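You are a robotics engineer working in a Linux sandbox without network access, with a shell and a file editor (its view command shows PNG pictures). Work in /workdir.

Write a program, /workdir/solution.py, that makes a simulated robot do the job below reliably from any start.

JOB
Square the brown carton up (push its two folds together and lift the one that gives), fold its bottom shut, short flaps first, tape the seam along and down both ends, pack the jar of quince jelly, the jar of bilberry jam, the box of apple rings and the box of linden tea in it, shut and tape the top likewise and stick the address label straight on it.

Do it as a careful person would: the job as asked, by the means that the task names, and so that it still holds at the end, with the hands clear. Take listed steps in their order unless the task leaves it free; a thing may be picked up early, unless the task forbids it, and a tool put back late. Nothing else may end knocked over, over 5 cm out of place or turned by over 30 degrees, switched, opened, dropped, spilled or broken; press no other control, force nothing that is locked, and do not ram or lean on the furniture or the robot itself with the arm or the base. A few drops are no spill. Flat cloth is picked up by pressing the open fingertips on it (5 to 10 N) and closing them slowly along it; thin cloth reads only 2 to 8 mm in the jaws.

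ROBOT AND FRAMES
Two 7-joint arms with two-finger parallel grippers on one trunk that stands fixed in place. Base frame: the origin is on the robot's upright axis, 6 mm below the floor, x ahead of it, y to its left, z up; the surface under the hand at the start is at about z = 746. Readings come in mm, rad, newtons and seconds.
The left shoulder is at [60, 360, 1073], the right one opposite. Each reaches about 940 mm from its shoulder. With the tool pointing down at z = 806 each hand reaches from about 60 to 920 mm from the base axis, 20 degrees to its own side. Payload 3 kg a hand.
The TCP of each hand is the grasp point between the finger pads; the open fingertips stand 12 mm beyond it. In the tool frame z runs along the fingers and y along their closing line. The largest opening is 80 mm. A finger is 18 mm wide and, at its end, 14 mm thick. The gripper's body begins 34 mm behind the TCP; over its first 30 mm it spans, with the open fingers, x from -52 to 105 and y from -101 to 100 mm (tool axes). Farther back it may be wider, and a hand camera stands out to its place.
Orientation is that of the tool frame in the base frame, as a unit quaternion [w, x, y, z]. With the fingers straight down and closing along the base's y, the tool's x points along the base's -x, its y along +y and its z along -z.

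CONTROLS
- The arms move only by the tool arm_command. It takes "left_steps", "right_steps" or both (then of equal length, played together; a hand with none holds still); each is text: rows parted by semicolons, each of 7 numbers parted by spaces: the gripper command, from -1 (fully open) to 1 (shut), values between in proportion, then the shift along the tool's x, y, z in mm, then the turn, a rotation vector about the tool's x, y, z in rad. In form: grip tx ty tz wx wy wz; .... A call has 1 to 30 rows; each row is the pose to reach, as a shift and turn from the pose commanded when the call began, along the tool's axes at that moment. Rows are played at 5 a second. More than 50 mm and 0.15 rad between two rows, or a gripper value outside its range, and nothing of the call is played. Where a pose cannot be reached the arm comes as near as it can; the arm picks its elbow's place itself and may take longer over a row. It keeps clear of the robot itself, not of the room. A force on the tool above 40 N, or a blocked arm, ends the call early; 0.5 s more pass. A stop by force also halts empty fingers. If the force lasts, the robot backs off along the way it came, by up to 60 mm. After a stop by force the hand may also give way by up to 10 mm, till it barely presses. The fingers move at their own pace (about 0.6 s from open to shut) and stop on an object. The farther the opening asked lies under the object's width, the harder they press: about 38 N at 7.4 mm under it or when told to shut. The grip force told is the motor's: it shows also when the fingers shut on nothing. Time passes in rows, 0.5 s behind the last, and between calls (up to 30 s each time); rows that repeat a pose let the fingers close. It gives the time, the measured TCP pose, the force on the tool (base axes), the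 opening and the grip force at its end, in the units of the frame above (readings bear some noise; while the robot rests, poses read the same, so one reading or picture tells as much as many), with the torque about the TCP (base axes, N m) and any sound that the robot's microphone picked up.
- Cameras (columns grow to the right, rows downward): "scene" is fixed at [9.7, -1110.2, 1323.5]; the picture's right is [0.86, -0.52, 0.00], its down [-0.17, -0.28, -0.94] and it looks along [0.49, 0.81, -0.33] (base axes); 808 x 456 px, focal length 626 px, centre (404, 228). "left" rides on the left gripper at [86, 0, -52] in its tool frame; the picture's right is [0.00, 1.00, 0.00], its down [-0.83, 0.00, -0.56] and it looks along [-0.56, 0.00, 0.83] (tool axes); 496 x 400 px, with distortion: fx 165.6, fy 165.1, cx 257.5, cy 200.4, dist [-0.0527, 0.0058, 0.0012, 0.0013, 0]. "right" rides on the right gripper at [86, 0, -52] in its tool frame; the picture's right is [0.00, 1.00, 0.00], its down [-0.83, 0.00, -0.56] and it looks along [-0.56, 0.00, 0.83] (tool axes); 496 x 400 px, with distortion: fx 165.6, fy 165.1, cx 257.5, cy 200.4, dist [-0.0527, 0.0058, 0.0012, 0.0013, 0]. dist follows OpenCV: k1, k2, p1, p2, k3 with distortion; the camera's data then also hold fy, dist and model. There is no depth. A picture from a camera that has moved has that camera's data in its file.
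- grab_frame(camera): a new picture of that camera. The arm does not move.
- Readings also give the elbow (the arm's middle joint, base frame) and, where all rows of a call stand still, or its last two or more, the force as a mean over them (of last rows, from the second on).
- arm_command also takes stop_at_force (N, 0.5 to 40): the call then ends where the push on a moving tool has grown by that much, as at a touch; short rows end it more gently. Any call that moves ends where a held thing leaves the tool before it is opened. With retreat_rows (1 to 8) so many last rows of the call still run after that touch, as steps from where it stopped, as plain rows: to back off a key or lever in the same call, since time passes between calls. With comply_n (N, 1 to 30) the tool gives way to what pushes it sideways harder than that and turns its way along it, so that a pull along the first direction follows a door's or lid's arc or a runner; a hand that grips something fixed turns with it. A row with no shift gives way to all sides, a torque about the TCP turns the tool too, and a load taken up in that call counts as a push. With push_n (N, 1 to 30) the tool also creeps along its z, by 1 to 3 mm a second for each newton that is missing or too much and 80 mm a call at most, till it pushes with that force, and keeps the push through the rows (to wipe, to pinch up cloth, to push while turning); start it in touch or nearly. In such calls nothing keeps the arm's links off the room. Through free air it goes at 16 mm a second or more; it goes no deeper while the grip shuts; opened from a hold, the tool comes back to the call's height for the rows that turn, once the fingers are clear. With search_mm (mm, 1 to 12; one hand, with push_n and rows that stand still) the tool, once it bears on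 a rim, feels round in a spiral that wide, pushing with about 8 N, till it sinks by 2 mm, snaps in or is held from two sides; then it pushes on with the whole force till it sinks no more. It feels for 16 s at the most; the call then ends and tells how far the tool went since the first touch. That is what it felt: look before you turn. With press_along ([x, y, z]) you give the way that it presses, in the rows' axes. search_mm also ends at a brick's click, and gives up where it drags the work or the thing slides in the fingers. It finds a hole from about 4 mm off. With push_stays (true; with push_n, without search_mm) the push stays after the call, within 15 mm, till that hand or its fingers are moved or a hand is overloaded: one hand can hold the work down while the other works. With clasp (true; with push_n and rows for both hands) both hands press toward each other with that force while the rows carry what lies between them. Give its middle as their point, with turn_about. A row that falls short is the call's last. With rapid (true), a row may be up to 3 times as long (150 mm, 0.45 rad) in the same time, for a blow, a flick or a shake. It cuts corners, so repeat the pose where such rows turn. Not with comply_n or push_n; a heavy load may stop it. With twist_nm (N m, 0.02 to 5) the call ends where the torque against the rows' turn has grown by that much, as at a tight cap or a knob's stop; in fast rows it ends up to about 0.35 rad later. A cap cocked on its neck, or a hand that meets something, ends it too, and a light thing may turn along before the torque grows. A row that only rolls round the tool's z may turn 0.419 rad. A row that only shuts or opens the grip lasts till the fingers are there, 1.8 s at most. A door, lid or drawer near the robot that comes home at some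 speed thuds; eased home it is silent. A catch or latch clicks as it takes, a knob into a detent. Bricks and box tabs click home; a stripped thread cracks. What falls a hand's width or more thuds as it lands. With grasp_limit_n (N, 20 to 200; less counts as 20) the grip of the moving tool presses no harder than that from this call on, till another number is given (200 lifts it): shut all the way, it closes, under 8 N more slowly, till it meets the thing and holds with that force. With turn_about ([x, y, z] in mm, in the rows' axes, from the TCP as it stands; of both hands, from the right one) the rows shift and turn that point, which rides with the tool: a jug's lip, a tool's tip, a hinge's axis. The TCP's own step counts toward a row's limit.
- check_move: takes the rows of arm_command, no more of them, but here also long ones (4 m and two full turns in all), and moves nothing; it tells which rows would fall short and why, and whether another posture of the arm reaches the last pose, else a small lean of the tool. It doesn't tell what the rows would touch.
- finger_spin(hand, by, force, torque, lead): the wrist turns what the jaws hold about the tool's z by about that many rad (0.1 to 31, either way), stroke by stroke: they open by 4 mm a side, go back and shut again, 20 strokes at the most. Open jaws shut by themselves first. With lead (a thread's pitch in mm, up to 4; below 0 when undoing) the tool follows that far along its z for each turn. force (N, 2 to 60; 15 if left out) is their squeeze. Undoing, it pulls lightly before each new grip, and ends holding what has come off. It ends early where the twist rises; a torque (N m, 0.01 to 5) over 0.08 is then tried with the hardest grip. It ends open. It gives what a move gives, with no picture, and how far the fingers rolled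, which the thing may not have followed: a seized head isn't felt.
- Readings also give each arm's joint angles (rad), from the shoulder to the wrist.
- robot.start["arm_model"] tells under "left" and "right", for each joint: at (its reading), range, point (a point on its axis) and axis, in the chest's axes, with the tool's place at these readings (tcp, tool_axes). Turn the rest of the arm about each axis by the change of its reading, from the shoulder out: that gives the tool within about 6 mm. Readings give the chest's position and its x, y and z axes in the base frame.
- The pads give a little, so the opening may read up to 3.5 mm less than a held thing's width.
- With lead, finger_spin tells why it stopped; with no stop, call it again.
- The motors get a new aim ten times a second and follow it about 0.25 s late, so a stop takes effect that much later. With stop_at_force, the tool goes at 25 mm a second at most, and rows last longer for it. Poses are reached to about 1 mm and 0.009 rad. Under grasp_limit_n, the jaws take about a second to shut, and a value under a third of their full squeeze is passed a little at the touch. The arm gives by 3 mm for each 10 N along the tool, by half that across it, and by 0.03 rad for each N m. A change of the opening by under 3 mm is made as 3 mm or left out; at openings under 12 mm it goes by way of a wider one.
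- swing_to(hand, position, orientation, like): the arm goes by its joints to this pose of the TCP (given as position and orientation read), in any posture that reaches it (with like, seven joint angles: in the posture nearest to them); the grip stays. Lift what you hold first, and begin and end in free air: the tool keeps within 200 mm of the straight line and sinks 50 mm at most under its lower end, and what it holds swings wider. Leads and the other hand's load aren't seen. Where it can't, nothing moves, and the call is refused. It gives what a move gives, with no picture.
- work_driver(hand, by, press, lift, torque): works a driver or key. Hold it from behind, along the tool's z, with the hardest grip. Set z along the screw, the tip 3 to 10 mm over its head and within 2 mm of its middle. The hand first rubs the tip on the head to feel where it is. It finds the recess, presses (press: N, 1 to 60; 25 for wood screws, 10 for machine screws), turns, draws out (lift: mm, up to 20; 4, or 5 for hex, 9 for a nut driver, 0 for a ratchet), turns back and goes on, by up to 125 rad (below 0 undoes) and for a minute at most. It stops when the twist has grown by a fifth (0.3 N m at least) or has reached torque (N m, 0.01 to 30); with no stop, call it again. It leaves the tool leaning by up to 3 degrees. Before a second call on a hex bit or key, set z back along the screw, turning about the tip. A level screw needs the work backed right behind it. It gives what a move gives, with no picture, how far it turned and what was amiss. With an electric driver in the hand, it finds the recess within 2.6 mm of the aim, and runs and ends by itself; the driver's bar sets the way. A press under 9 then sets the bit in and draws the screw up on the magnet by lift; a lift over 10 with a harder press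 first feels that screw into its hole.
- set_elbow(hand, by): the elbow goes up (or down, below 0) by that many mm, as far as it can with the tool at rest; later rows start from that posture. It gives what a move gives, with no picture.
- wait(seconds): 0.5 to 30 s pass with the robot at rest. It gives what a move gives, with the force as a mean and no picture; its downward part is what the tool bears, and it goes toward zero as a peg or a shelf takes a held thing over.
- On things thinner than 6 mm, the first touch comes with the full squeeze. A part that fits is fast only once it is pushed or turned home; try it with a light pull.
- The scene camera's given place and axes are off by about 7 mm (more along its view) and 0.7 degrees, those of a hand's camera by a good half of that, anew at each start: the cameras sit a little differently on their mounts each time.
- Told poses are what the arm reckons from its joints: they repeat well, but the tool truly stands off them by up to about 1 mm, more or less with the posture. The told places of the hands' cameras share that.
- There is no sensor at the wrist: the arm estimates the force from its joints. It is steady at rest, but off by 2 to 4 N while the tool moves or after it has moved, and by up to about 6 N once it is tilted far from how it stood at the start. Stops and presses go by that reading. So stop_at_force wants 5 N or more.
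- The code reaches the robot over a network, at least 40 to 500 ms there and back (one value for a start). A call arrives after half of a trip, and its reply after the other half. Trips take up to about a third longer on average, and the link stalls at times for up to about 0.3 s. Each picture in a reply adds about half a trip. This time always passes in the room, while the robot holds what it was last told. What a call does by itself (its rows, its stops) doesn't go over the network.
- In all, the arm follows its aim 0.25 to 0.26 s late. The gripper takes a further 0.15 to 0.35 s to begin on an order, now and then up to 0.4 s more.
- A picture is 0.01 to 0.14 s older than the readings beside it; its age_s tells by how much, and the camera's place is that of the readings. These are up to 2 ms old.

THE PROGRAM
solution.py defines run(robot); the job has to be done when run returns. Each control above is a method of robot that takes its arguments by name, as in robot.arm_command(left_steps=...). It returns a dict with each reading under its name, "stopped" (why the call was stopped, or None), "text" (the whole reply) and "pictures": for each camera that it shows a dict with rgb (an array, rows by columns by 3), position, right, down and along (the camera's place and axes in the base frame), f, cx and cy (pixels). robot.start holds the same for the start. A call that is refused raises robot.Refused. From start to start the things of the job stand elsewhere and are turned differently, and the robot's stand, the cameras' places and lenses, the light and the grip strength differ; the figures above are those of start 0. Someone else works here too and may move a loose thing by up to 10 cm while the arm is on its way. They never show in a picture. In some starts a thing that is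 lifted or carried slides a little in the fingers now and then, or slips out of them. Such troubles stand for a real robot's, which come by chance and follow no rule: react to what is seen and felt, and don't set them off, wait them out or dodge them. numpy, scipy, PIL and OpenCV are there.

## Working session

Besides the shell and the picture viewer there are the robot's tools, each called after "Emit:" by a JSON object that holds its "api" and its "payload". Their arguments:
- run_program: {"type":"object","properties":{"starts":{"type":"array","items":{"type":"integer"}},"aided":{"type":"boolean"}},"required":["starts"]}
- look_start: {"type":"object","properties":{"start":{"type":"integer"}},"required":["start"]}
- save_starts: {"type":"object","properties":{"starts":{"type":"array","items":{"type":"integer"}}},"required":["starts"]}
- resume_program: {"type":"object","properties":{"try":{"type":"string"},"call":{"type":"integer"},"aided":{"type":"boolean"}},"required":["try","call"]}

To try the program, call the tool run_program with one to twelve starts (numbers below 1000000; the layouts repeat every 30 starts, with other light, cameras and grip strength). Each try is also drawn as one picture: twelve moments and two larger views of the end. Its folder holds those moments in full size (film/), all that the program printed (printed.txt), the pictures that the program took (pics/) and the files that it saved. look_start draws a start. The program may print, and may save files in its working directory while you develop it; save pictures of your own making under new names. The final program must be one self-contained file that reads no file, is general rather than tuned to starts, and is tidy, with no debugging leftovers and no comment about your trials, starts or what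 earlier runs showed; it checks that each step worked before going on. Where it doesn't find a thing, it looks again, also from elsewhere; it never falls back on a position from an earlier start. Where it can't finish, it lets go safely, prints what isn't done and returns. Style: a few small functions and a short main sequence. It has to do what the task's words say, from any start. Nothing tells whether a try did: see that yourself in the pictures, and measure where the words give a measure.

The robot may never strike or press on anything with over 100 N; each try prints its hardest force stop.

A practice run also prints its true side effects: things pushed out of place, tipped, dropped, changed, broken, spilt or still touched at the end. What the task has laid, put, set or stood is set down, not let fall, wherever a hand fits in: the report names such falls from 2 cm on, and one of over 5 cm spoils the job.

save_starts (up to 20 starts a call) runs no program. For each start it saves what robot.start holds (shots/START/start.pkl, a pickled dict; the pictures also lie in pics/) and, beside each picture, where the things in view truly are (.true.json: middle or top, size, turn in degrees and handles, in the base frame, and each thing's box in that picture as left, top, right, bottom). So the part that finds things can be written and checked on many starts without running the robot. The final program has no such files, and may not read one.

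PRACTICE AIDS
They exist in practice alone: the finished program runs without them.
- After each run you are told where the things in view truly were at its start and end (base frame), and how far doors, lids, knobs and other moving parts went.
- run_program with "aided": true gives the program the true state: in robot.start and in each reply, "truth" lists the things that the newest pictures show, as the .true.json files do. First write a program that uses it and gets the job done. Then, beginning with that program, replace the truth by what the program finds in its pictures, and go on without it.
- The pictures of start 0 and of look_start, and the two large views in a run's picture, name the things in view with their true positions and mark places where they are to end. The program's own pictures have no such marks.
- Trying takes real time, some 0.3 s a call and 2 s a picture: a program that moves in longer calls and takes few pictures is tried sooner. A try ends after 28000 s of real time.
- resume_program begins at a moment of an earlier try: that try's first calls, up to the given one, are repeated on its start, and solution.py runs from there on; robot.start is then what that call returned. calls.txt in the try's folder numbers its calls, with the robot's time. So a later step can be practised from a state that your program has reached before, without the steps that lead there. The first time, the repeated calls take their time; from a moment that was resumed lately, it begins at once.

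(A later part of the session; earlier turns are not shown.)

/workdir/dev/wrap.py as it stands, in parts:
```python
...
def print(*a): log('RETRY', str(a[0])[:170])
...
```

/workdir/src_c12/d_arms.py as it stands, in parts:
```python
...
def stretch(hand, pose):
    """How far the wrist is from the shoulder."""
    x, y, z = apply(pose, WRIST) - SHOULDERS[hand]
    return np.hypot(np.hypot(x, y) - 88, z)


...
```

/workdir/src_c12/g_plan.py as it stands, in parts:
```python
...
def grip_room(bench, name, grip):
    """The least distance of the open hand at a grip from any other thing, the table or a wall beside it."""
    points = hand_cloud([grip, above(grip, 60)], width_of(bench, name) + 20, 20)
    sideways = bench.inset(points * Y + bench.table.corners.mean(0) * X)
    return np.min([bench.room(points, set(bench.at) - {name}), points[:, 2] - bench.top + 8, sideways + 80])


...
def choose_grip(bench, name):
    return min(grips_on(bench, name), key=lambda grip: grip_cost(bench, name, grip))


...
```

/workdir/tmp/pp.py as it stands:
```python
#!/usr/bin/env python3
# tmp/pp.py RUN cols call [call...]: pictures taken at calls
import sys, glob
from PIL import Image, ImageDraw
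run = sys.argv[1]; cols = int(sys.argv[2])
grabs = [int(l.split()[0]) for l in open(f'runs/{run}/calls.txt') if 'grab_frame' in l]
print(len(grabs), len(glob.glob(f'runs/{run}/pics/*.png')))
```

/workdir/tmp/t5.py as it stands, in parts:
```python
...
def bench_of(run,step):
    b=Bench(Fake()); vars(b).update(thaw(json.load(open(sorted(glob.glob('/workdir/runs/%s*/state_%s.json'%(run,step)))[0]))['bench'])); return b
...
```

```bash
cd /workdir; cat src/a_geo.py src/d_arms.py src/i_tape.py; cat dev/x28.py; cat x.sh b.sh
```

```text
"""Erect a flat carton, tape its bottom, pack it, tape its top and label it.

Lengths are in mm, angles in degrees, and poses are 4 x 4 matrices in the base frame.
"""
import itertools
from contextlib import suppress

import cv2
import numpy as np
from numpy.linalg import inv, norm
from scipy.optimize import least_squares
from scipy.spatial import ConvexHull, KDTree
from scipy.spatial.transform import Rotation

# ------------------------------------------------------------------ geometry

X, Y, Z = np.eye(3)
SIDE = {'left': 1, 'right': -1}


def sin(deg):
    return np.sin(np.radians(deg))


def cos(deg):
    return np.cos(np.radians(deg))


def wrap(deg, period=360):
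    return (deg + period / 2) % period - period / 2


def shift(x=0.0, y=0.0, z=0.0):
    pose = np.eye(4)
    pose[:3, 3] = x, y, z
    return pose


def turn(axis, deg):
    pose = np.eye(4)
    pose[:3, :3] = Rotation.from_rotvec(np.radians(deg) * np.asarray(axis)).as_matrix()
    return pose


def level(x, y, z, yaw):
    """An upright frame at a point."""
    return shift(x, y, z) @ turn(Z, yaw)


def above(pose, height):
    return shift(z=height) @ pose


def yaw_of(pose):
    return np.degrees(np.arctan2(pose[1, 0], pose[0, 0]))


def apply(pose, points):
    return np.asarray(points, float) @ pose[:3, :3].T + pose[:3, 3]


def step(start, end):
    """The shift and the rotation vector (rad) from one pose to another, in the axes of the first."""
    change = inv(start) @ end
    return change[:3, 3], Rotation.from_matrix(change[:3, :3]).as_rotvec()


def between(start, end, part):
    move, spin = step(start, end)
    return start @ shift(*move * part) @ turn(spin, np.degrees(part))


def apart(a, b, lever=100):
    """How far two poses differ, with a turn counted at the given lever."""
    move, spin = step(a, b)
    return norm(move) + lever * norm(spin)


def grid(*axes):
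    """All combinations of the given coordinates, one point a row."""
    return np.array(list(itertools.product(*axes)), float)


def disc(x, y, radius, *heights):
    return np.array([(x + radius * cos(a), y + radius * sin(a), z) for z in heights for a in range(0, 360, 15)])


# ------------------------------------------------------------------ the arms

DOWN, DRAWN_BACK = turn(Y, 180), shift(z=-70)
HOME_JOINTS = [0.1, 0, 0, 2.3, 0, 1.0, 0.1]
SHOULDERS, WRIST = {'left': (60, 360, 1073), 'right': (60, -360, 1073)}, (0, 0, -207)


class Failed(Exception):
    """A step did not work."""


class Blocked(Failed):
    """A hand has met something."""


class Unreachable(Failed):
    """An arm has not got to a pose."""


class Slipped(Failed):
    """What was held has left the fingers."""


def aim(hand, lean=0, twist=0, pitch=0):
    """Fingers down, then: pitch lifts the camera, twist swings it outward, lean lays the wrist outward."""
    return turn(X, -SIDE[hand] * lean) @ turn(Z, -SIDE[hand] * twist) @ turn(Y, pitch) @ DOWN


def tips(point, orientation, x=0, y=0):
    """The tool pose that puts a spot of the fingertips' plane on a point."""
    return shift(*point) @ orientation @ shift(-x, -y, -12)


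def both(pose_of, *args, frame=np.eye(4)):
    return {hand: frame @ pose_of(hand, *args) for hand in SIDE}


def moved(change, poses):
    return {hand: change @ pose for hand, pose in poses.items()}


def twist_of(hand, pose):
    """A pose's twist, within the turn that the wrist can make."""
    _, _, z, w = Rotation.from_matrix((pose @ DOWN)[:3, :3]).as_quat()
    return wrap(-SIDE[hand] * 2 * np.degrees(np.arctan2(z, w)) - 45) + 45


def strain(hand, pose):
    """Zero where a hand is at ease; it grows toward the ends of the reach and of the wrist."""
    x, y, _ = (apply(pose, WRIST) - SHOULDERS[hand]) * (1, SIDE[hand], 1)
    reach, wrist = np.hypot(x, y), twist_of(hand, pose) + np.degrees(np.arctan2(y, x)) - 45
    outward = pose[:2, 2] @ (x, SIDE[hand] * y) / reach
    return max(0, abs(wrist) - 135) + max(0, abs(reach - 530) - 200) + 200 * max(0, outward - .3)


def stretch(hand, pose):
    """How far the wrist is from the shoulder."""
    x, y, z = apply(pose, WRIST) - SHOULDERS[hand]
    return np.hypot(np.hypot(x, y) - 88, z)


def eased(hand, pose):
    """A hand that points down is tilted about the TCP where its elbow would have to fold or stretch fully."""
    for _ in range(3 if pose[2, 2] < -.8 else 0):
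        x, y, _ = apply(pose, WRIST) - SHOULDERS[hand]
        outward = np.clip(stretch(hand, pose), 228, 700) - stretch(hand, pose)
        pose = pose @ turn(np.array([-y, x, 0]) / np.hypot(x, y) @ pose[:3, :3], outward / 3.6)
    return pose


def paced(start, end, speed=240, spin=42):
    """Rows from some hands' poses to others, at speed (mm/s) and spin (deg/s) at the most."""
    steps = [step(start[hand], end[hand]) for hand in start]
    count = int(5 * max(max(norm(way) / speed, np.degrees(norm(angle)) / spin) for way, angle in steps)) + 1
    return [{hand: between(start[hand], end[hand], (i + 1) / count) for hand in start} for i in range(count)]


class Arms:
    """Moves both hands through poses in the base frame."""

    def __init__(self, robot):
        self.robot, self.reply, self.heard = robot, robot.start, ''
        self.aimed = both(self.pose)
        self.opening = dict.fromkeys(SIDE, 80)

    def pose(self, hand):
        pose = shift(*self.reply[hand + '_position'])
        pose[:3, :3] = Rotation.from_quat(np.roll(self.reply[hand + '_orientation'], -1)).as_matrix()
        return pose

    def gap(self, hand):
        return self.reply[hand + '_finger_gap']

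    def call(self, control, **arguments):
        try:
            self.reply = getattr(self.robot, control)(**arguments)
        except self.robot.Refused as refusal:
            raise Failed(str(refusal))
        text, stopped = self.reply['text'], self.reply['stopped']
        self.heard += ' '.join(line for line in text.splitlines() if 'heard' in line)
        if stopped or 'out of reach' in text and control != 'set_elbow':
            self.aimed = both(self.pose)
            if not stopped:
                raise Unreachable('a pose was out of reach')
            raise (Slipped if 'left the tool' in stopped else Blocked if 'force' in stopped else Failed)(stopped)

    def row(self, hand, pose):
        numbers = [1 - self.opening[hand] / 40, *np.concatenate(step(self.aimed[hand], pose))]
        return ' '.join(f'{number:.5f}' for number in numbers)

    def move(self, *waypoints, speed=220, spin=40, **options):
        """Go through waypoints, each a dict of poses by hand."""
        rows = [{hand: self.aimed[hand] for waypoint in waypoints for hand in waypoint}]
        for waypoint in waypoints:
            for row in paced(rows[-1], {**rows[-1], **waypoint}, speed, spin):
                rows += paced(rows[-1], {hand: eased(hand, row[hand]) for hand in row})
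        rows.append(rows[-1])
        for first in range(1, len(rows), 30):
            batch = rows[first:first + 30]
            steps = {hand + '_steps': '; '.join(self.row(hand, row[hand]) for row in batch) for hand in batch[0]}
            self.call('arm_command', **steps, **options)
            self.aimed.update(batch[-1])

    def lead(self, hand, *poses, **options):
        self.move(*({hand: pose} for pose in poses), **options)

    def feel(self, hand, pose, early=0):
        """Go gently to a pose. A touch ends the move, and may come that much early."""
        try:
            self.lead(hand, pose, stop_at_force=12)
        except Blocked:
            if apart(self.pose(hand), pose, 0) > early:
                raise

    def grip(self, hands, gap, limit=200):
        self.opening.update(dict.fromkeys(hands, gap))
        self.move(*[{hand: self.aimed[hand] for hand in hands}] * 3, grasp_limit_n=limit)

    def let_go(self, hands):
        """Open the fingers a little and draw the hands back along them."""
        for hand in hands:
            self.grip([hand], min(80, self.gap(hand) + 22))
            with suppress(Unreachable):
                self.lead(hand, self.aimed[hand] @ DRAWN_BACK, speed=100)
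            self.opening[hand] = 80

    def swing(self, hand, pose):
        orientation = np.roll(Rotation.from_matrix(pose[:3, :3]).as_quat(), 1)
        self.call('swing_to', hand=hand, position=pose[:3, 3].tolist(), orientation=orientation.tolist(),
                  like=HOME_JOINTS)
        self.aimed[hand] = pose

    def travel(self, goals, height):
        """Rise to a height, cross over with the wrists turning the way that they can, and come down to the goals."""
        def high(poses):
            return {hand: above(poses[hand], max(0, height - poses[hand][2, 3])) for hand in goals}
        start, end, middle = high(self.aimed), high(goals), {}
        for hand in goals:
            middle[hand] = between(start[hand], end[hand], .5)
            twists = twist_of(hand, start[hand]), twist_of(hand, end[hand])
            if np.ptp(twists) > 140:
                middle[hand] = shift(*middle[hand][:3, 3]) @ aim(hand, twist=np.mean(twists))
        self.move(start, middle, end, goals)

    def creep(self, hands, direction, depth, slack):
        """Creep along a direction till each hand is held back by depth: a light, springy press. Tells if it is."""
        gone = 0
        while gone < depth + slack:
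            missing = {hand: depth - apply(self.aimed[hand] - self.pose(hand), Z * 12) @ direction for hand in hands}
            if max(map(abs, missing.values())) < .8:
                return True
            self.move({hand: shift(*direction * missing[hand]) @ self.aimed[hand] for hand in hands}, speed=15)
            gone += max(map(abs, missing.values()))
        return False

    def bear(self, hands, depth, slack=12):
        """Bear down lightly on what is under the fingertips. Gives the poses that do so."""
        if not self.creep(hands, -Z, depth, slack):
            raise Failed('there was nothing to press on')
        return {hand: self.aimed[hand] for hand in hands}


# ------------------------------------------------------------------ taping

# The roller's way: along the seam, over the top face, and the gun's pitch.
TO_FAR_END = [(165, 80, 88), (150, -50, 100)]
ONTO_SEAM = [(132, -3, 100), (131, 5, 98), (127, 12, 95), (120, 12, 92), (116, 5, 92), (70, 5, 92)]
ALONG_SEAM = [(40, 5, 92), (0, 5, 80), (-50, 4, 60), (-110, 3, 45)]
TO_NEAR_END = [(-120, 4, 40), (-128, 4, 30), (-137, -1, 20), (-139, -12, 12), (-136, -16, 12)]
ON_NEAR_END = (-131.5, -16, 12)
CUT = [(-128, -55, 12), (-130, -55, 25), (-131, -55, 45), (-136, -55, 55), (-140, -55, 65), (-160, -55, 65)]
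AWAY = [(-170, 40, 65), (50, 80, 65)]


def gun_grip(bench, top):
    """See from the left hand how the gun lies in the right one. Gives the hand's pose in the gun's frame."""
    raised = above(bench.arms.aimed['right'], 200)
    bench.travel({'left': top @ shift(-30, 0, 280) @ aim('left', pitch=-40), 'right': raised})
    bench.arms.lead('right', top @ shift(y=-170) @ gun_at(130, 100, 85), top @ gun_at(*TO_FAR_END[0]))
    hand = bench.arms.pose('right')
    pose, quality = fit(GUN_IN_HAND, bench.look(['left']), hand @ inv(GUN_GRIP) @ turn(X, 90))
    grip = turn(X, 90) @ inv(pose) @ hand
    return grip if quality > .35 else GUN_GRIP


def lay_tape(bench, top):
    """The left hand holds the flaps down while the right one runs the gun up the far end, along and down the near."""
    if not bench.unmoved('carton', ['left']):
        raise Failed('the carton has been moved')
    arms, grip = bench.arms, gun_grip(bench, top)

    def run_gun(way, **pace):
        arms.heard = ''
        arms.lead('right', *(top @ gun_at(*place, grip) for place in way), **pace)
        return arms.heard
    astride = top @ tips((-70, 0, 0), DOWN)
    arms.lead('left', above(astride, 80))
    arms.lead('left', above(astride, 25), speed=80)
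    arms.lead('left', above(astride, -4), speed=25)
    arms.bear(['left'], 4.5)
    top = above(top, (arms.pose('left') - astride)[2, 3])
    run_gun(TO_FAR_END)
    caught = next((along for along in range(133, 116, -2) if 'rip' in run_gun([(along, -50, 100)], speed=15)), None)
    if not caught:
        raise Failed('the tape does not catch')
    run_gun([(caught, -10, 100), *ONTO_SEAM], speed=20)
    beside = top @ tips((0, 62, -9), aim('left', 40, 90), 9)
    arms.lead('left', above(astride, 40), shift(0, 150, 60) @ astride, above(beside, 30))
    arms.lead('left', beside, speed=25)
    run_gun(ALONG_SEAM, speed=30)
    run_gun(TO_NEAR_END, speed=25, spin=20)
    arms.creep(['right'], top[:3, 0], 2, slack=8)
    top = arms.aimed['right'] @ inv(gun_at(*ON_NEAR_END, grip))
    run_gun(CUT, speed=25, spin=15)
    run_gun(AWAY[:1], speed=100)
    arms.lead('left', above(beside, 35), top @ shift(0, 190, 130) @ aim('left', 0, 45), speed=120)
    run_gun(AWAY[1:])


def look_at_ends(bench):
    """Views of the shut carton from beyond each of its ends."""
    frame = above(bench.at['carton'], size_of(bench, 'carton')[2] + 90)
    hand, views = 'left' if frame[1, 3] > 0 else 'right', []
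    for end in (1, -1):
        bench.travel({hand: frame @ level(0, end * 150, 0, -end * 90) @ DOWN}, 200)
        views += bench.look([hand])
    bench.home([hand])
    return views


def is_taped(bench, height):
    """Whether tape, which is redder than the card beside it, shows along the seam and well down both ends."""
    top, views = above(bench.at['carton'], height + CARD), look_at_ends(bench)

    def contrast(view, strip):
        red, green, _ = np.log(sample(view.smooth, view.project(apply(top, [strip, strip * (5, 1, 1)]))) + 1).T
        return (red - green) @ (1, -1)
    seam = np.maximum(*(contrast(view, grid((-9, 9), range(-110, 111, 10), (0,))) for view in views))
    ends = [contrast(view, grid((-9, 9), (end * 124,), range(-40, -10, 3))) for view, end in zip(views, (1, -1))]
    return all(np.mean(part > .07) > .8 for part in (seam, *ends))


def tape(bench, height):
    """Tape the flaps at a height shut."""
    slide_shut(bench, height, bench.spots['taping'])
    top = above(look_over(bench), height + CARD) @ turn(Z, -90)
    bench.home()
    carry(bench, 'tape gun', lambda held: lay_tape(bench, top))
    bench.locate('carton')
    if not is_taped(bench, height):
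        raise Failed('the tape does not cover the seam and both ends')


def tape_bottom(bench):
    tape(bench, BOTTOM_RIM)


def tape_top(bench):
    tape(bench, TOP_RIM)


def attempt(bench, act): act(bench); return True
def trial(bench):
    bench.arms.opening = dict.fromkeys(SIDE, 80)
    bench.at['carton'] = level(509, 71, bench.top, 97)
    bench.at['tape gun'] = level(517, -254, bench.top, 0)
    bench.shapes['tape gun'] = GUN_ON_EDGE[0]
    bench.locate('tape gun')
    tip_gun(bench)
#!/bin/bash
# ./x.sh dev/xN.py RUNPREFIX STEP [CALL]: run function trial(bench) from a saved state (CALL: resume elsewhere, arms as measured)
cd /workdir; ./b.sh - $2 $3 trial; { cat $1; echo "STEPS = [trial]"; [ -n "$4" ] && echo "STATES[0]['arms'] = {}; STATES[0]['calls'] = $4"; } >> solution.py; python3 -m py_compile solution.py
#!/bin/bash
# [WATCH=a,b] ./b.sh [LAST|-] [RUNPREFIXES(comma) STEP [AS]]
cd /workdir
{ cat src/*.py; echo "WATCH = [w for w in '$WATCH'.split(',') if w]"; L=${1:--}; [ "$L" = - ] && echo "LAST = None" || echo "LAST = '$L'"
cat dev/wrap.py
python3 - "$2" "$3" "$4" <<'PY'
import sys, glob, json
S = []
for p in filter(None, sys.argv[1].split(',')):
    for f in sorted(glob.glob('runs/%s*/state_%s.json' % (p, sys.argv[2]))):
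        s = json.load(open(f)); s['step'] = sys.argv[3] or s['step']; S.append(s); print('resume', f.split('/')[1], s['calls'], file=sys.stderr)
print("STATES = json.loads('''%s''')" % json.dumps(S))
PY
} > solution.py
python3 -m py_compile solution.py
python3 dev/lint.py
```

```bash
cd /workdir; ls -d runs/* 2>/dev/null | tail -15; ls; cat sm.sh lg.sh pp.py
```

```text
runs/096_start99
runs/097_start99
runs/098_start99
runs/099_start102
runs/099_start103
runs/099_start105
runs/099_start106
runs/099_start107
runs/099_start108
runs/099_start109
runs/099_start110
runs/099_start111
runs/099_start112
runs/099_start113
runs/099_start114
__pycache__
b.sh
dev
ed.py
last.sh
lg.sh
mk.sh
pics
pp.py
runs
shots
show.py
sm.sh
solution.py
src
src_c12
src_c8
start0
tmp
x.sh
#!/bin/bash
# ./sm.sh N : summary of the last N runs
for D in $(ls -d /workdir/runs/* | tail -$1); do echo "#### $(basename $D) $(grep '^=====' $D/log.txt | awk '{printf "%s@%s ", $2, $4}') t=$(grep '^=====' $D/log.txt | tail -1 | awk '{print $6}')"; grep -E '^(FAILED|CRASH|RETRY|CHECK)|False|## [^h]' $D/log.txt | grep -vE 'CHECK tape 1.0 1.0 1.0|CHECK gun 0.[45]|CHECK held 0.[5-7]|feel:square_up:[0-9]+ +## left hand out|False.*flat' | sed -E 's/^(\[[0-9]+\]) [0-9]+s ([a-z_]+>)*/\1 /' | tr -s ' ' | cut -c1-${W:-230} | tail -${T:-6}; done
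#!/bin/bash
# ./lg.sh RUNPREFIX FROMSTEP [grep -v pattern]
for D in /workdir/runs/$1*; do echo "#### $(basename $D)"; sed -n "/^===== $2/,\$p" $D/log.txt | sed -z 's/ *\n      pic/ | p/g' | grep -vE "${3:-NOTHING}" | sed -E 's/^(\[[0-9]+\]) [0-9]+s ([a-z_]+>)*/\1 /; s/-0([,)])/0\1/g; s/ e\(-?[01],-?[01],-?[01]\) F\(-?[0-5],-?[0-5],-?[0-5]\)//g; s/lb=(89|90) rb=(88|89|90) //; s/fb=(88|89|90) bb=(88|89|90) /B /; s/lt=(89|90) rt=(88|89|90) /S /; s/ft=(88|89|90) bt=(88|89|90) /T /;s/in_place/see/' | tr -s ' ' | cut -c1-${W:-250}; done
#!/usr/bin/env python3
# ./pp.py RUN cols call [call...]: pictures taken at calls
import sys, glob
from PIL import Image, ImageDraw
run = sys.argv[1]; cols = int(sys.argv[2])
n = [int(l.split()[0]) for l in open(f'runs/{run}/calls.txt') if 'grab_frame' in l]
fs = sorted([f for f in glob.glob(f'runs/{run}/pics/*.png') if '/000_' not in f], key=lambda f: int(f.split('/')[-1].split('_')[0]))
d = dict(zip(n[::-1], fs[::-1])); ims = []
for c in map(int, sys.argv[3:]):
    im = Image.open(d[c]).convert('RGB'); im = im.resize((im.width * 400 // im.height, 400)); ImageDraw.Draw(im).text((4, 4), f'{c} ' + d[c].split('/')[-1], fill='red'); ims.append(im)
w = max(i.width for i in ims); M = Image.new('RGB', (w * cols, 400 * -(-len(ims) // cols)))
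for i, im in enumerate(ims): M.paste(im, (i % cols * w, i // cols * 400))
M.save('tmp/m.png')
```

```bash
cd /workdir; ls runs/099_start105 runs/099_start114; cat runs/099_start105/printed.txt runs/099_start114/printed.txt; wc -l runs/099_start105/calls.txt runs/099_start114/calls.txt; cut -c1-150 runs/099_start105/calls.txt | sed -n 20,80p; cat dev/wrap.py
```

```text
runs/099_start105:
calls.txt
film
film.png
pics
printed.txt
solution.py

runs/099_start114:
calls.txt
film
film.png
pics
printed.txt
solution.py
make_room: a pose was out of reach
make_room: a pose was out of reach
make_room: a pose was out of reach
Not done: make room, square up, stand up, fold bottom, tape bottom, turn over, pack, fold top, tape top, stick label, press label
tape_top: the tape gun could not be gripped
tape_top: the tape gun could not be gripped
tape_top: the tape gun could not be gripped
Not done: tape top, stick label, press label
   87 runs/099_start105/calls.txt
  732 runs/099_start114/calls.txt
  819 total
20 18.1 s grab_frame
21 43.8 s arm_command
22 45.3 s swing_to
23 46.7 s swing_to
24 51.4 s arm_command
25 51.6 s grab_frame
26 53.9 s arm_command
27 54.0 s grab_frame
28 57.0 s arm_command
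29 59.4 s arm_command
30 61.2 s arm_command
31 64.4 s arm_command
32 68.0 s arm_command
33 68.8 s swing_to
34 69.7 s swing_to
35 69.8 s grab_frame
36 70.0 s grab_frame
37 71.7 s arm_command
38 71.8 s grab_frame
39 72.0 s grab_frame
40 74.0 s arm_command
41 74.1 s grab_frame
42 74.3 s grab_frame
43 76.6 s arm_command
44 76.7 s grab_frame
45 76.9 s grab_frame
46 80.3 s arm_command
47 80.4 s grab_frame
48 80.6 s grab_frame
49 83.7 s arm_command
50 83.8 s grab_frame
51 84.0 s grab_frame
52 87.2 s arm_command
53 87.3 s grab_frame
54 87.5 s grab_frame
55 91.3 s arm_command
56 92.8 s swing_to
57 94.4 s swing_to
58 100.7 s arm_command
59 102.1 s arm_command
60 103.7 s arm_command
61 105.2 s arm_command
62 106.8 s arm_command
63 111.7 s arm_command
64 114.2 s swing_to
65 115.0 s swing_to
66 118.2 s arm_command
67 119.0 s swing_to
68 119.9 s swing_to
69 125.9 s arm_command
70 128.1 s arm_command
71 129.7 s arm_command
72 131.1 s arm_command
73 132.7 s arm_command
74 137.6 s arm_command
75 140.1 s swing_to
76 140.9 s swing_to
77 144.1 s arm_command
78 144.9 s swing_to
79 145.7 s swing_to
80 151.0 s arm_command

# ---- development wrapper
import base64, builtins, json, pickle, sys, time, traceback, zlib
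np.set_printoptions(precision=1, suppress=True, linewidth=250)
_L = open('log.txt', 'w')
def print(*a): log('RETRY', str(a[0])[:170])
def log(*a): builtins.print(*a, file=_L, flush=True)
NAMES = {'apple rings': ('box of apple rings', 90), 'linden tea': ('box of linden tea', 90), 'quince jelly': ('jar of quince jelly', 0), 'bilberry jam': ('jar of bilberry jam', 0), 'feeder': ('address label', 90), 'tape gun': ('blue tape gun', 0), 'leaflet': ('leaflet', 90)}
PIV = {'left bottom': (0, 120, 46.5), 'right bottom': (0, -120, 46.5), 'left top': (0, 120, -46.5), 'right top': (0, -120, -46.5),
       'front bottom': (85, 0, 50.5), 'back bottom': (-85, 0, 50.5), 'front top': (85, 0, -50.5), 'back top': (-85, 0, -50.5)}
def f1(v, n=0): return '(' + ','.join('%.*f' % (n, x) for x in v) + ')'
def fp(T): return f1([*T[:2, 3], yaw_of(T)], 1)
def carton_truth(t):
    got = {n: t['brown carton ' + n + ' flap'] for n in PIV if 'brown carton ' + n + ' flap' in t}
    s = ' '.join('%s%s=%.0f' % (n[0], n.split()[1][0], g['now']) for n, g in got.items() if abs(g['now']) > 2)
    w = [t[n]['now'] if 'back' not in n else 180 - t[n]['now'] for n in t if n.endswith(' wall') and 'now' in t[n]]
    if w: s += ' w=%.0f' % w[0]
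    if w and w[0] < 70:
        c = t.get('brown carton inside')
        if c and 'top' in c: s += ' flat' + fp(level(*c['top'], c['yaw'] + 90) @ shift(44.5, -85))
    else:
        for p, q in (('', ' back wall'), (' left wall', ' right wall')):
            p, q = t.get('brown carton' + p), t.get('brown carton' + q)
            if p and q: s += ' c' + f1(np.add(p['centre'], q['centre']) / 2, 1); break
        c = t.get('brown carton') or t.get('brown carton inside')
        if c and 'yaw' in c: s += ' yaw%.0f' % wrap(c['yaw'] + 90, 180)
    return s
def where():
    fs = [f for f in traceback.extract_stack()[:-2] if f.name not in ('call', 'move', 'lead', 'run', '<module>', '<listcomp>', 'spy', 'look') and f.filename == where.__code__.co_filename]
    return '>'.join(dict.fromkeys(f.name for f in fs[-3:])) + ':%d' % ([f.lineno for f in fs if f.name not in ('travel', 'home', 'bear', 'grip', 'swing', 'approach', 'locate')] or [0])[-1]
class Spy:
    def __init__(s, robot, n):
        s.r, s.n, s.start, s.Refused, s.truth, s.fresh = robot, n, robot.start, robot.Refused, {}, {}
    def __getattr__(s, name):
        def spy(**k):
            s.n += 1
            r = getattr(s.r, name)(**k)
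            if name == 'grab_frame':
                t = {t['name']: t for t in r.get('truth') or []}; s.truth.update(t); s.fresh.update(t)
                return r
            if 'left_position' not in r: return r
            s.fresh = {}; s.pending = (s.n, where(), [h for h in SIDE if h + '_steps' in k], r)
            return r
        return spy
def report(arms):
    n, w, hands, r = arms.robot.pending
    extra = [l for l in r['text'].split('\n') if l and not l.startswith(('left_', 'right_', 'chest', 'time_s', 'truth', 'stops so far', 'left joints allow', 'right joints allow', 'hardest press'))]
    if 'home' in w and not extra or 'look_around' in w and not extra: return
    log('[%d] %.0fs %s' % (n, r['time_s'], w), *('%s%s e%s F%s g%.0f' % (h[0].upper(), f1(r[h + '_position']), f1((arms.pose(h) - arms.aimed[h])[:3, 3], int('lay_tape>creep' in w)), f1(r[h + '_force']), r[h + '_finger_gap']) for h in hands), *('E%s' % f1(r[h + '_elbow']) for h in ['left'] if abs(r[h + '_elbow'][1]) > 470), ('## ' + ' | '.join(extra)[:330]) if extra else '')
def patch():
    move, call, in_place, locate = Arms.move, Arms.call, Bench.in_place, Bench.locate
    def spy(self, *a, **k):
        move(self, *a, **k); report(self)
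        if any(w in self.robot.pending[1] for w in WATCH) and 'home' not in self.robot.pending[1]:
            inside = any(w in self.robot.pending[1] for w in ('pack_', 'deliver'))
            self.robot.grab_frame(camera=self.robot.pending[2][0] if inside else 'scene'); log('      pic', self.robot.n, carton_truth(self.robot.fresh), *(['label' + f1([*t['centre'], t['yaw'], t['tilt'], *t['foot_top_z']]) for t in [self.robot.fresh.get('address label')] if t and 'label' in self.robot.pending[1]]), *(['gun' + f1([*t['centre'], t['yaw'], t['tilt']]) for t in [self.robot.fresh.get('blue tape gun')] if t and 'over' in self.robot.pending[1]]), *(n[:3] + f1([*t['centre'], t['yaw'], t['tilt']]) for n in GOODS for t in [self.robot.fresh.get(NAMES[n][0])] if inside and t and abs(t['centre'][1]) < 150))
    Arms.move = spy
    def spy(self, *a, **k):
        try: call(self, *a, **k)
        except Failed: report(self); log('   q', [self.reply[h + '_joint angles'] for h in SIDE]); raise
        if 'leant' in self.reply['text']: report(self)
    Arms.call = spy
    def seen(b, name):
        t = b.arms.robot.fresh
        if name == 'carton': return carton_truth(t)
        t = t.get(NAMES[name][0]) if name in NAMES else None
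        return t and f1([*t['centre'], t['yaw'] + NAMES[name][1], t['tilt']])
    global fit
    fit0 = fit; Q = []; P = []
    def fit(*a, **k):
        r = fit0(*a, **k); Q.append(r[1]); P[:] = [r[0]]; return r
    def spy(self, name, *a, **k):
        Q.clear(); r = in_place(self, name, *a, **k); log('   [%d] in_place' % self.arms.robot.n, name, r, f1([max(Q[:len(self.forms(name))]), max(Q[-len(self.forms(name)):])], 2).replace('0.', '.'), fp(self.at[name]), 'true', seen(self, name)); return r
    Bench.in_place = spy
    fallen = Bench.find_lost
    def spy(self, name, *a):
        Q.clear()
        try: fallen(self, name, *a)
        finally: log('CHECK fallen', name, f1(np.reshape(Q[:len(Q) // 5 * 5], (-1, 5)).max(1), 2), f1(size_of(self, name)), fp(self.at[name]), 'true', [f1([*t['centre'], t['yaw'], t['tilt']]) for t in [self.arms.robot.truth.get(NAMES.get(name, 'x')[0])] if t])
    Bench.find_lost = spy
    global gun_grip, find_label, is_taped, check_label_held
    gg, fl, it, ch = gun_grip, find_label, is_taped, check_label_held
    def gun_grip(bench, top):
        grip = gg(bench, top); log('CHECK gun', Q[-1], apply(GUN_GRIP @ inv(grip), [(0, 0, 29), ROLLER]).ravel(), bench.arms.reply['right_finger_force']); return grip
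    def true_label(bench):
        t = bench.arms.robot.truth; l = t.get('address label'); c = [t[n]['yaw'] for n in ('brown carton', 'brown carton back wall') if n in t and 'yaw' in t[n]]
        return l and [f1([wrap(l['yaw'] - y, 90) for y in c], 1), l['tilt']]
    def find_label(bench):
        try: label = fl(bench)
        except Failed: log('CHECK label failed', Q[-1], true_label(bench)); raise
        log('CHECK label %.2f' % Q[-1], fp(inv(bench.at['carton'] @ LABEL_PLACE) @ label), 'true', true_label(bench)); return label
    def check_label_held(*a):
        try: ch(*a)
        finally: log('CHECK held', Q[-1], fp(inv(a[1]) @ P[-1]))
    def is_taped(*a):
        global all
        def all(g): v = [np.mean(p > .07).round(2) for p in g.gi_frame.f_locals['.0'].__reduce__()[1][0]]; log('CHECK tape', *v); return builtins.all(g)
        try: return it(*a)
        finally: del all
def freeze(v):
    if isinstance(v, Part): return ('PART', v.colours, v.corners.tolist())
    if isinstance(v, np.ndarray): return ('ARR', (v.round().astype(int) if v.size > 3000 else v).tolist())
    if isinstance(v, dict): return {k: freeze(x) for k, x in v.items()}
    if isinstance(v, list):
        for n, g in [*globals().items(), *(('SHAPES[%r]' % k, x) for k, x in SHAPES.items()), *(('FORMS[%d][%d]' % (i, j), x) for i, f in enumerate(FORMS) for j, x in enumerate(f))]:
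            if g is v: return ('NAME', n)
        return [freeze(x) for x in v]
    return v.item() if isinstance(v, np.generic) else v
def thaw(v):
    if isinstance(v, dict): return {k: thaw(x) for k, x in v.items()}
    if isinstance(v, list) and v:
        if v[0] == 'PART': return Part(tuple(v[1]), np.array(v[2]))
        if v[0] == 'ARR': return np.array(v[1])
        if v[0] == 'NAME': return eval(v[1])
        return [thaw(x) for x in v]
    return v
def run(robot):
    STATE = min(STATES, key=lambda s: abs(s.get('t', 0) - robot.start['time_s']) + norm(np.array(s.get('p', (0, 0, 0))) - robot.start['left_position'])) if STATES and robot.start['time_s'] > 0 else None
    patch(); spy = Spy(robot, STATE['calls'] if STATE else 0); bench = Bench(spy)
    steps = [s if callable(s) else s[0] for s in STEPS]; names = [s.__name__ for s in steps]
    if STATE:
        vars(bench).update(thaw(STATE['bench'])); vars(bench.arms).update(thaw(STATE['arms']))
    try:
        for act in steps[names.index(STATE['step']) if STATE else 0: names.index(LAST) + 1 if LAST else None] + [None]:
            name = act.__name__ if act else (names + ['end'])[names.index(LAST or names[-1]) + 1]
            json.dump(dict(step=name, calls=spy.n, t=bench.arms.reply['time_s'], p=list(bench.arms.reply['left_position']), bench=freeze({k: v for k, v in vars(bench).items() if k != 'arms'}), arms=freeze(dict(aimed=bench.arms.aimed, opening=bench.arms.opening))), open('state_%s.json' % name, 'w'))
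            log('=====', name, 'call', spy.n, 't', bench.arms.reply['time_s'])
            if act and not attempt(bench, act): raise Failed('gave up')
            if name == 'survey':
                json.dump(spy.truth, open('truth.json', 'w'))
                log('top %.1f' % bench.top, [t['foot_top_z'][0] for n, t in spy.truth.items() if 'quince' in n], *(n + fp(p) for n, p in bench.at.items()))
            if name == 'make_room' and act: log(*(n + fp(p) + ' room %.0f' % bench.room(apply(p, spaces()[n]), FIXED).min() for n, p in bench.spots.items()))
    except Failed as e:
        log('FAILED', name, str(e)[:200]); builtins.print('FAILED', name)
    except Exception:
        log('CRASH', traceback.format_exc()[-900:]); builtins.print('CRASH', name)
    for c in ('scene', 'left', 'right'): spy.grab_frame(camera=c)
    log('END', carton_truth(spy.fresh))
```

```bash
cd /workdir; ls runs/099_start105/pics | tr '\n' ' ' | cut -c1-900; echo; ls runs/099_start105/film; grep -n "grab_frame" runs/099_start114/calls.txt | tail -30 | awk '{printf "%s ", $2}'; echo; cat tmp/env.py tmp/t5.py | head -70; cat tmp/t62.py; cat ed.py
```

```text
000_left.json 000_left.png 000_right.json 000_right.png 000_scene.json 000_scene.png 001_left.json 001_left.png 002_right.json 002_right.png 004_left.json 004_left.png 005_right.json 005_right.png 007_left.json 007_left.png 008_right.json 008_right.png 011_left.json 011_left.png 012_right.json 012_right.png 014_left.json 014_left.png 015_right.json 015_right.png 018_left.json 018_left.png 019_right.json 019_right.png 021_left.json 021_left.png 022_right.json 022_right.png 029_left.json 029_left.png 031_left.json 031_left.png 042_left.json 042_left.png 043_right.json 043_right.png 045_left.json 045_left.png 046_right.json 046_right.png 048_left.json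 048_left.png 049_right.json 049_right.png 052_left.json 052_left.png 053_right.json 053_right.png 055_left.json 055_left.png 056_right.json 056_right.png 059_left.json 059_left.png 060_right.json 060_right.png 062_left.json 062_left.png 063_ri

00_0s.png
01_14s.png
02_44s.png
03_57s.png
04_70s.png
05_84s.png
06_91s.png
07_107s.png
08_126s.png
09_140s.png
10_151s.png
11_165s.png
1254.5 1255.0 1263.5 1278.2 1282.9 1297.7 1302.2 1317.0 1321.6 1336.2 1340.9 1355.5 1360.2 1374.9 1390.3 1390.7 1393.9 1394.4 1403.3 1418.1 1422.9 1437.5 1442.2 1456.8 1461.6 1476.2 1481.0 1496.0 1500.8 1515.4 
import glob,json,time,sys
exec(''.join(open(f).read() for f in sorted(glob.glob('/workdir/src/*.py'))))
np.set_printoptions(precision=1,suppress=True,linewidth=200)
def load(f):
    p=json.load(open(f[:-4]+'.json')); p['rgb']=cv2.imread(f)[...,::-1].copy(); return p
def handpics(D): return sorted([f for f in glob.glob(D+'/pics/*.png') if 'scene' not in f],key=lambda f:int(f.split('/')[-1].split('_')[0]))
def hand_of(f): return 'left' if 'left' in f else 'right'
def true_poses(T):
    zt=min(t['foot_top_z'][0] for t in T.values() if 'foot_top_z' in t); P={}
    for n,m,dy,dx in(('apple rings','box of apple rings',90,0),('linden tea','box of linden tea',90,0),('quince jelly','jar of quince jelly',0,0),('bilberry jam','jar of bilberry jam',0,0),('feeder','address label',90,0),('tape gun','blue tape gun',0,0),('leaflet','leaflet',90,-96)):
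        if m in T: P[n]=level(*T[m]['centre'][:2],zt,T[m]['yaw']+dy)@shift(dx)
    ci=T['brown carton inside']; P['flat carton']=level(*ci['top'][:2],zt,ci['yaw']+90)@shift(44.5,-85)
    return zt,P
from env import *
import json,re
class Fake:
    start={h+k:v for h in SIDE for k,v in(('_position',[0,0,0]),('_orientation',[1,0,0,0]))}
exec(re.search(r'def thaw.*?(?=^def run)',open('/workdir/dev/wrap.py').read(),re.S|re.M).group(0))
def bench_of(run,step):
    b=Bench(Fake()); vars(b).update(thaw(json.load(open(sorted(glob.glob('/workdir/runs/%s*/state_%s.json'%(run,step)))[0]))['bench'])); return b
def views_of(b,fs,gap=80): return [View(hand_of(f),load(f),gap,b.mounts[hand_of(f)]) for f in fs]
def S(P,q): return '%s %.1f q%.2f |'%(P[:2,3],yaw_of(P),q)
if __name__=='__main__':
  b=bench_of('047','tape_bottom')
  fs=handpics('/workdir/runs/047_start1'); print([f.split('/')[-1] for f in fs[-22:]][:8])
  b.shapes['carton']=BOTTOM_UP[0]; vs=views_of(b,fs[-18:-16]); print(S(*b.search('carton',vs,level(510,70,740,92))))
  fs=handpics('/workdir/runs/046_start1'); print([f.split('/')[-1] for f in fs[-12:]])
  for pair in (fs[-10:-8],fs[-8:-6],fs[-10:-6],fs[-3:-2]):
    vs=views_of(b,pair); print(*[S(*fit(f,vs,level(510,70,b.top,92))) for f in BOTTOM_UP])
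def pics_at(run,lo,hi,hand=''):
    """pictures of calls lo..hi"""
    D='/workdir/runs/'+run; n=[int(l.split()[0]) for l in open(D+'/calls.txt') if 'grab_frame' in l]
    fs=sorted([f for f in glob.glob(D+'/pics/*.png') if '/000_' not in f],key=lambda f:int(f.split('/')[-1].split('_')[0]))
    return [f for c,f in zip(n[::-1],fs[::-1]) if lo<=c<=hi and hand in f and 'scene' not in f][::-1]
from t5 import *
import sys
def test(run):
    L=open('/workdir/runs/%s/log.txt'%run).read(); i=L.index('CHECK fallen tape gun')
    l=[x for x in L[:i].split('\n') if 'left the tool' in x]
    if not l: return
    l=l[-1]; n=int(l[1:l.index(']')]); last=[*map(int,re.search(r'R\((-?\d+),(-?\d+)',l).groups()),0]
    b=bench_of(run,'tape_bottom'); b.at['tape gun']=level(*last[:2],b.top,last[2]); b.at['carton']=b.spots['taping']
    vs=views_of(b,pics_at(run,n,n+28,'right')); print(run,len(vs),L[i:].split('\n')[0].split('true')[1])
    T=[shift(z=height) @ turn(Y, pitch) @ turn(X, 90) @ shift(-38, -9.5, -29) for height, pitch in ((59, -7), (53, -160))]
    print('   ',*[S(*b.search('tape gun',form,vs)) for form in [SHAPES['tape gun'],TUMBLED['tape gun'][0],*[posed([HANDLE,ROLL,NOSE],t) for t in T]]])
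for r in '094_start99 094_start97 074_start16 074_start25 075_start21 075_start35 075_start52 082_start63 086_start86 091_start59 091_start89'.split():
    try: test(r)
    except Exception as e: print(r,repr(e))
import glob,re
def sub(a,b,files=None):
    hits=[f for f in (files or glob.glob('/workdir/src/*.py')+['/workdir/dev/wrap.py']) if a in open(f).read()]
    assert len(hits)==1 and open(hits[0]).read().count(a)==1,('not unique',hits,a[:70])
    s=open(hits[0]).read(); open(hits[0],'w').write(s.replace(a,b))
def fn(name,new,indent=''):
    """replace (or delete) a whole def"""
    pat=re.compile(r'^%sdef %s\(.*?(?=^ {0,%d}\S|\Z)'%(indent,name,len(indent)),re.S|re.M)
    hits=[f for f in glob.glob('/workdir/src/*.py') if pat.search(open(f).read())]
    assert len(hits)==1,(name,hits)
    s=open(hits[0]).read(); m=pat.search(s); tail=m.group(0)[len(m.group(0).rstrip('\n')):]
    open(hits[0],'w').write(s[:m.start()]+(new.strip('\n')+tail if new.strip() else '')+s[m.end():])
def meth(name,new): fn(name,new,'    ')
```

View /workdir/runs/099_start105/film.png

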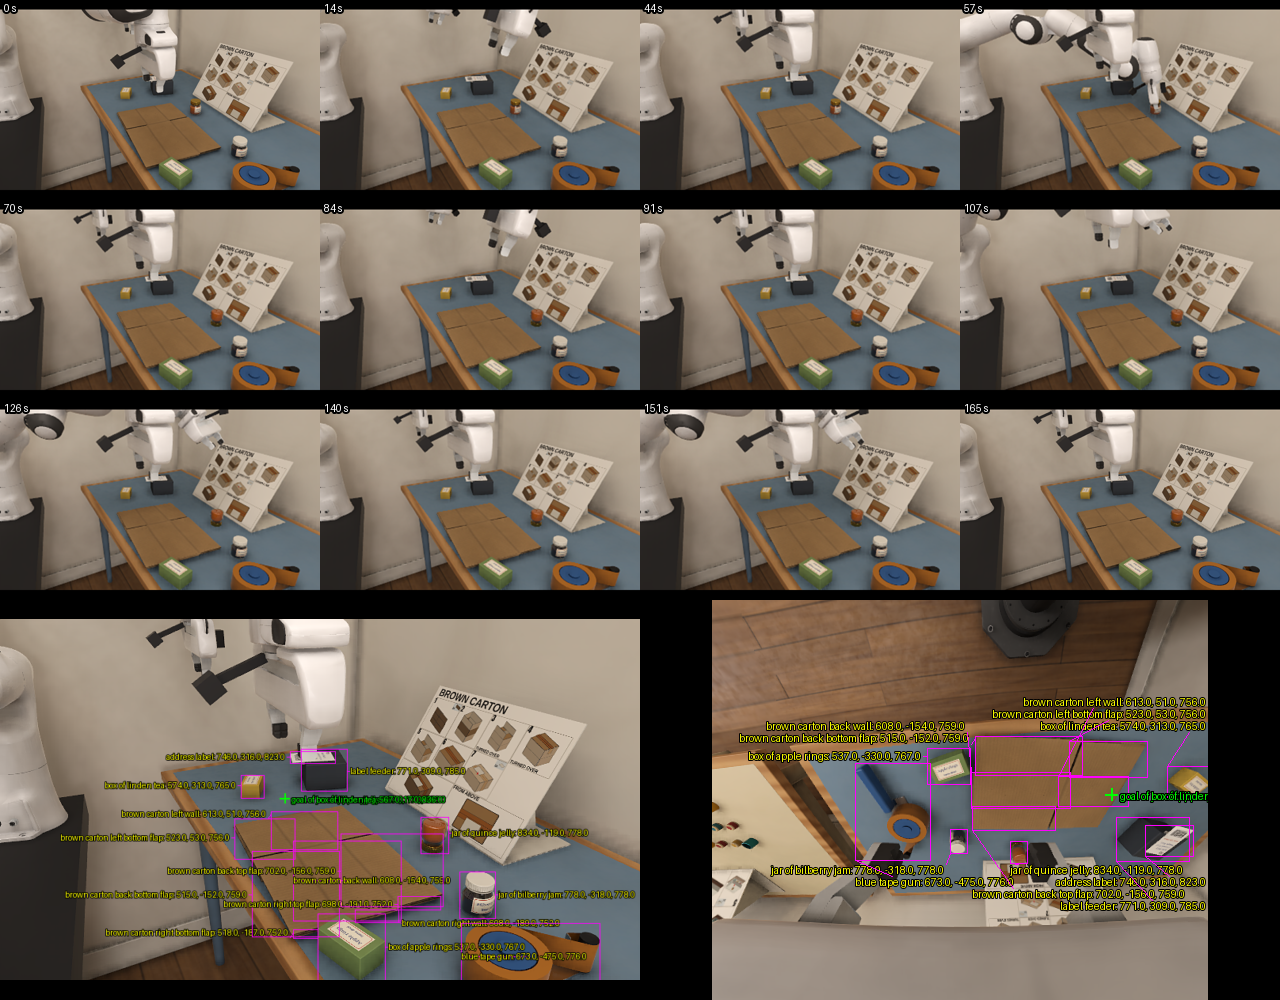

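```bash
cd /workdir/tmp; cat > t70.py <<'E'
from t5 import *
import os
out=[]
for f in sorted(glob.glob('/workdir/runs/09[0-4]*/state_tape_bottom.json')+glob.glob('/workdir/runs/08[2-9]*/state_tape_bottom.json')):
    r=f.split('/')[-2]
    try:
        b=bench_of(r,'tape_bottom'); del b.at['carton']; g=choose_grip(b,'tape gun')
        out.append('%s:%.0f/%.0f'%(int(r.split('start')[1])%30,grip_room(b,'tape gun',g),stretch('right',g)))
    except Exception as e: out.append(r+repr(e))
print(*sorted(set(out),key=lambda s:int(s.split(':')[0])))
E
python3 t70.py; cd ..; grep -l "CHECK fallen \(quince\|bilberry\)" runs/0[789]*/log.txt | while read f; do echo $f $(grep "CHECK fallen \(quince\|bilberry\)" $f | cut -c14-140 | head -2); done; cat src/c_vision.py | sed -n 60,150p
```

```text
0:19/491 0:-7/491 1:19/329 2:19/425 3:19/228 4:19/345 4:19/344 5:19/457 6:19/424 7:19/343 8:19/350 9:19/319 10:19/399 11:19/314 11:10/313 14:19/312 15:10/489 16:19/543 16:2/544 17:19/393 18:19/362 19:19/338 20:19/385 21:19/312 22:10/406 23:19/277 25:19/363 26:19/309 27:19/467 28:19/286 29:19/463 29:19/465 29:19/462
runs/072_start58/log.txt quince jelly (0.76,0.26) (52,52,62) (323.8,390.9,-166.2) true ['(324,392,781,-40,0)']
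runs/074_start2/log.txt quince jelly (0.12,0.59) (62,52,52) (477.0,305.0,30.4) true ['(477,304,776,114,98)']
runs/075_start52/log.txt bilberry jam (0.89,0.29) (52,52,62) (534.5,-300.7,-172.4) true ['(534,-300,772,-97,0)']
runs/075_start59/log.txt bilberry jam (0.49,0.49) (52,52,62) (831.3,-138.0,-174.1) true ['(659,-303,767,-144,90)']
runs/082_start59/log.txt quince jelly (0.74,0.31) False (52,52,62) (781.4,182.5,-163.5) true ['(782,183,772,-44,0)']
runs/082_start63/log.txt quince jelly (0.20,0.18) False (52,52,62) (760.1,220.0,-158.8) true ['(778,287,763,44,98)']
runs/084_start49/log.txt bilberry jam (0.43,0.74) True (62,52,52) (726.8,-382.0,-172.0) true ['(726,-382,761,-13,98)']
runs/084_start52/log.txt quince jelly (0.20,0.64) True (62,52,52) (669.9,341.8,133.0) true ['(668,342,767,42,90)'] bilberry jam (0.37,0.73) True (62,52,52) (777.5,-424.3,-130.8) true ['(776,-425,767,-40,90)']
runs/085_start52/log.txt quince jelly (0.20,0.68) True (62,52,52) (676.8,348.3,129.7) true ['(675,349,767,39,90)']
runs/085_start69/log.txt quince jelly (0.17,0.67) True (62,52,52) (615.0,330.1,-139.7) true ['(614,331,763,-50,90)']
runs/091_start91/log.txt bilberry jam (0.28,0.47) True (62,52,52) (458.9,-306.5,114.8) true ['(459,-306,765,21,86)']
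runs/094_start101/log.txt bilberry jam (0.93,0.31) (52,52,62) (535.3,-297.6,-176.9) true ['(535,-297,777,125,0)']
runs/094_start57/log.txt bilberry jam (0.89,0.39) (52,52,62) (461.1,-255.7,-174.7) true ['(461,-255,776,93,0)']
runs/094_start96/log.txt bilberry jam (0.87,0.36) (52,52,62) (485.9,-344.3,-174.5) true ['(486,-344,768,-107,0)']
def share(views, colours, points):
    """For a 2-D array of points, the share of the views in which each has one of the colours."""
    hits, seen = 0, 1e-6
    for view in views:
        pixels = view.project(points)
        sight = view.pose[:3, 3] - points
        weight = (300 / norm(sight, axis=-1)) ** 4
        hits = hits + weight * sample(view.mask(colours), pixels)
        seen = seen + weight * sample(view.free, pixels)
    return hits / seen


def matched_rays(views):
    """Pairs of rays to the same spot: both views' numbers and both rays."""
    features = [view.features() for view in views]
    for i, j in itertools.combinations(range(len(views)), 2):
        (rays_i, words_i), (rays_j, words_j) = features[i], features[j]
        other = inv(views[i].pose) @ views[j].pose
        if norm(other[:3, 3]) > 40:
            planes = np.cross(other[:3, 3], rays_i)
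            planes /= norm(planes, axis=1)[:, None]
            alike = words_i @ words_j.T * (abs(planes @ other[:3, :3] @ rays_j.T) < .05)
            second, best = np.partition(alike, -2)[:, -2:].T
            mate = alike.argmax(1)
            sure = (alike.argmax(0)[mate] == np.arange(len(mate))) & (best > .92) & (1 - best < .6 * (1 - second))
            yield from ((i, j, rays_i[k], rays_j[mate[k]]) for k in np.flatnonzero(sure))


def calibrate(views):
    """How each camera sits off its told place: the offsets that make matched rays meet."""
    first, second, rays_a, rays_b = map(np.array, zip(*matched_rays(views)))

    def mounts(offsets):
        return {hand: shift(*o[:3]) @ turn(o[3:], .1) for hand, o in zip(SIDE, offsets.reshape(2, 6))}

    def misses(offsets):
        mount = mounts(offsets)
        poses = np.array([view.pose @ mount[view.hand] for view in views])
        a = np.einsum('nij,nj->ni', poses[first, :3, :3], rays_a)
        b = np.einsum('nij,nj->ni', poses[second, :3, :3], rays_b)
        base = poses[second, :3, 3] - poses[first, :3, 3]
        scale = np.hypot(norm(np.cross(base, a), axis=1), norm(np.cross(base, b), axis=1))
        return np.append(600 * (np.cross(a, b) * base).sum(1) / scale, offsets / 4)

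    found = np.zeros(12)
    for scale in (5, 1.5):
        found = least_squares(misses, found, loss='cauchy', f_scale=scale).x
    return mounts(found)


def stencil(parts, index, yaw, cell):
    """A kernel that answers to a part seen from above: its colour inside, other colours around it."""
    size = int(max(norm(part.corners[:, :2], axis=1).max() for part in parts) / cell) + 6
    inside = np.zeros((2 * size + 1,) * 2, np.uint8)
    for k, part in enumerate(parts[index:]):
        corners = apply(turn(Z, yaw), part.corners)[:, 1::-1] / cell + size
        cv2.fillConvexPoly(inside, cv2.convexHull(corners.round().astype(np.int32)), int(k == 0))
    around = cv2.dilate(inside, np.ones((9, 9))) - cv2.dilate(inside, np.ones((3, 3)))
    return inside / inside.sum() - around / around.sum()


def scan(parts, views, centre, reach, allowed, cell=4):
    """The likeliest rough poses of a shape within reach of a point, each with its score (0 to 1)."""
    axes = [np.arange(c - r, c + r, cell) for c, r in zip(centre, reach)]
    floor = np.dstack([*np.meshgrid(*axes, indexing='ij'), np.full([len(axis) for axis in axes], centre[2])])

    def layer(part):
        _, across, up = part.corners.T
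        heights = (up[across > across.max() - .1].max(),) if len(parts) > 1 else (0, min(up.max(), WALL))
        return np.float32(np.min([share(views, part.colours, floor + Z * height) for height in heights], 0))
    layers = {k: layer(part) for k, part in enumerate(parts) if part.colours}
    yaws = range(-180, 180, 4)
    scores = np.dstack([np.mean([cv2.filter2D(layer, -1, stencil(parts, k, yaw, cell), borderType=cv2.BORDER_CONSTANT)
                                 for k, layer in layers.items()], 0) for yaw in yaws])
    best = np.where(allowed(floor), scores.max(2), -1)
    for _ in range(5):
        peak = np.unravel_index(best.argmax(), best.shape)
        yield level(*floor[peak], yaws[scores[peak].argmax()]), best[peak]
        best[norm(floor - floor[peak], axis=2) < 50] = -1


def outline(view, part, pose):
    """Points along a part's outline as the view sees it, their pixels and the outward normals there."""
    local = apply(inv(view.pose) @ pose, part.corners)
    hull = cv2.convexHull((local[:, :2] / np.maximum(local[:, 2:], 1)).astype(np.float32), returnPoints=False)
    ring = part.corners[hull[:, 0]]
    sides = np.roll(ring, -1, 0) - ring
    ends = np.cumsum(norm(sides, axis=1))
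    way = np.arange(.5, 80) / 80 * ends[-1]
    side = np.searchsorted(ends, way)
    ahead = sides[side] / norm(sides[side], axis=1)[:, None]
```

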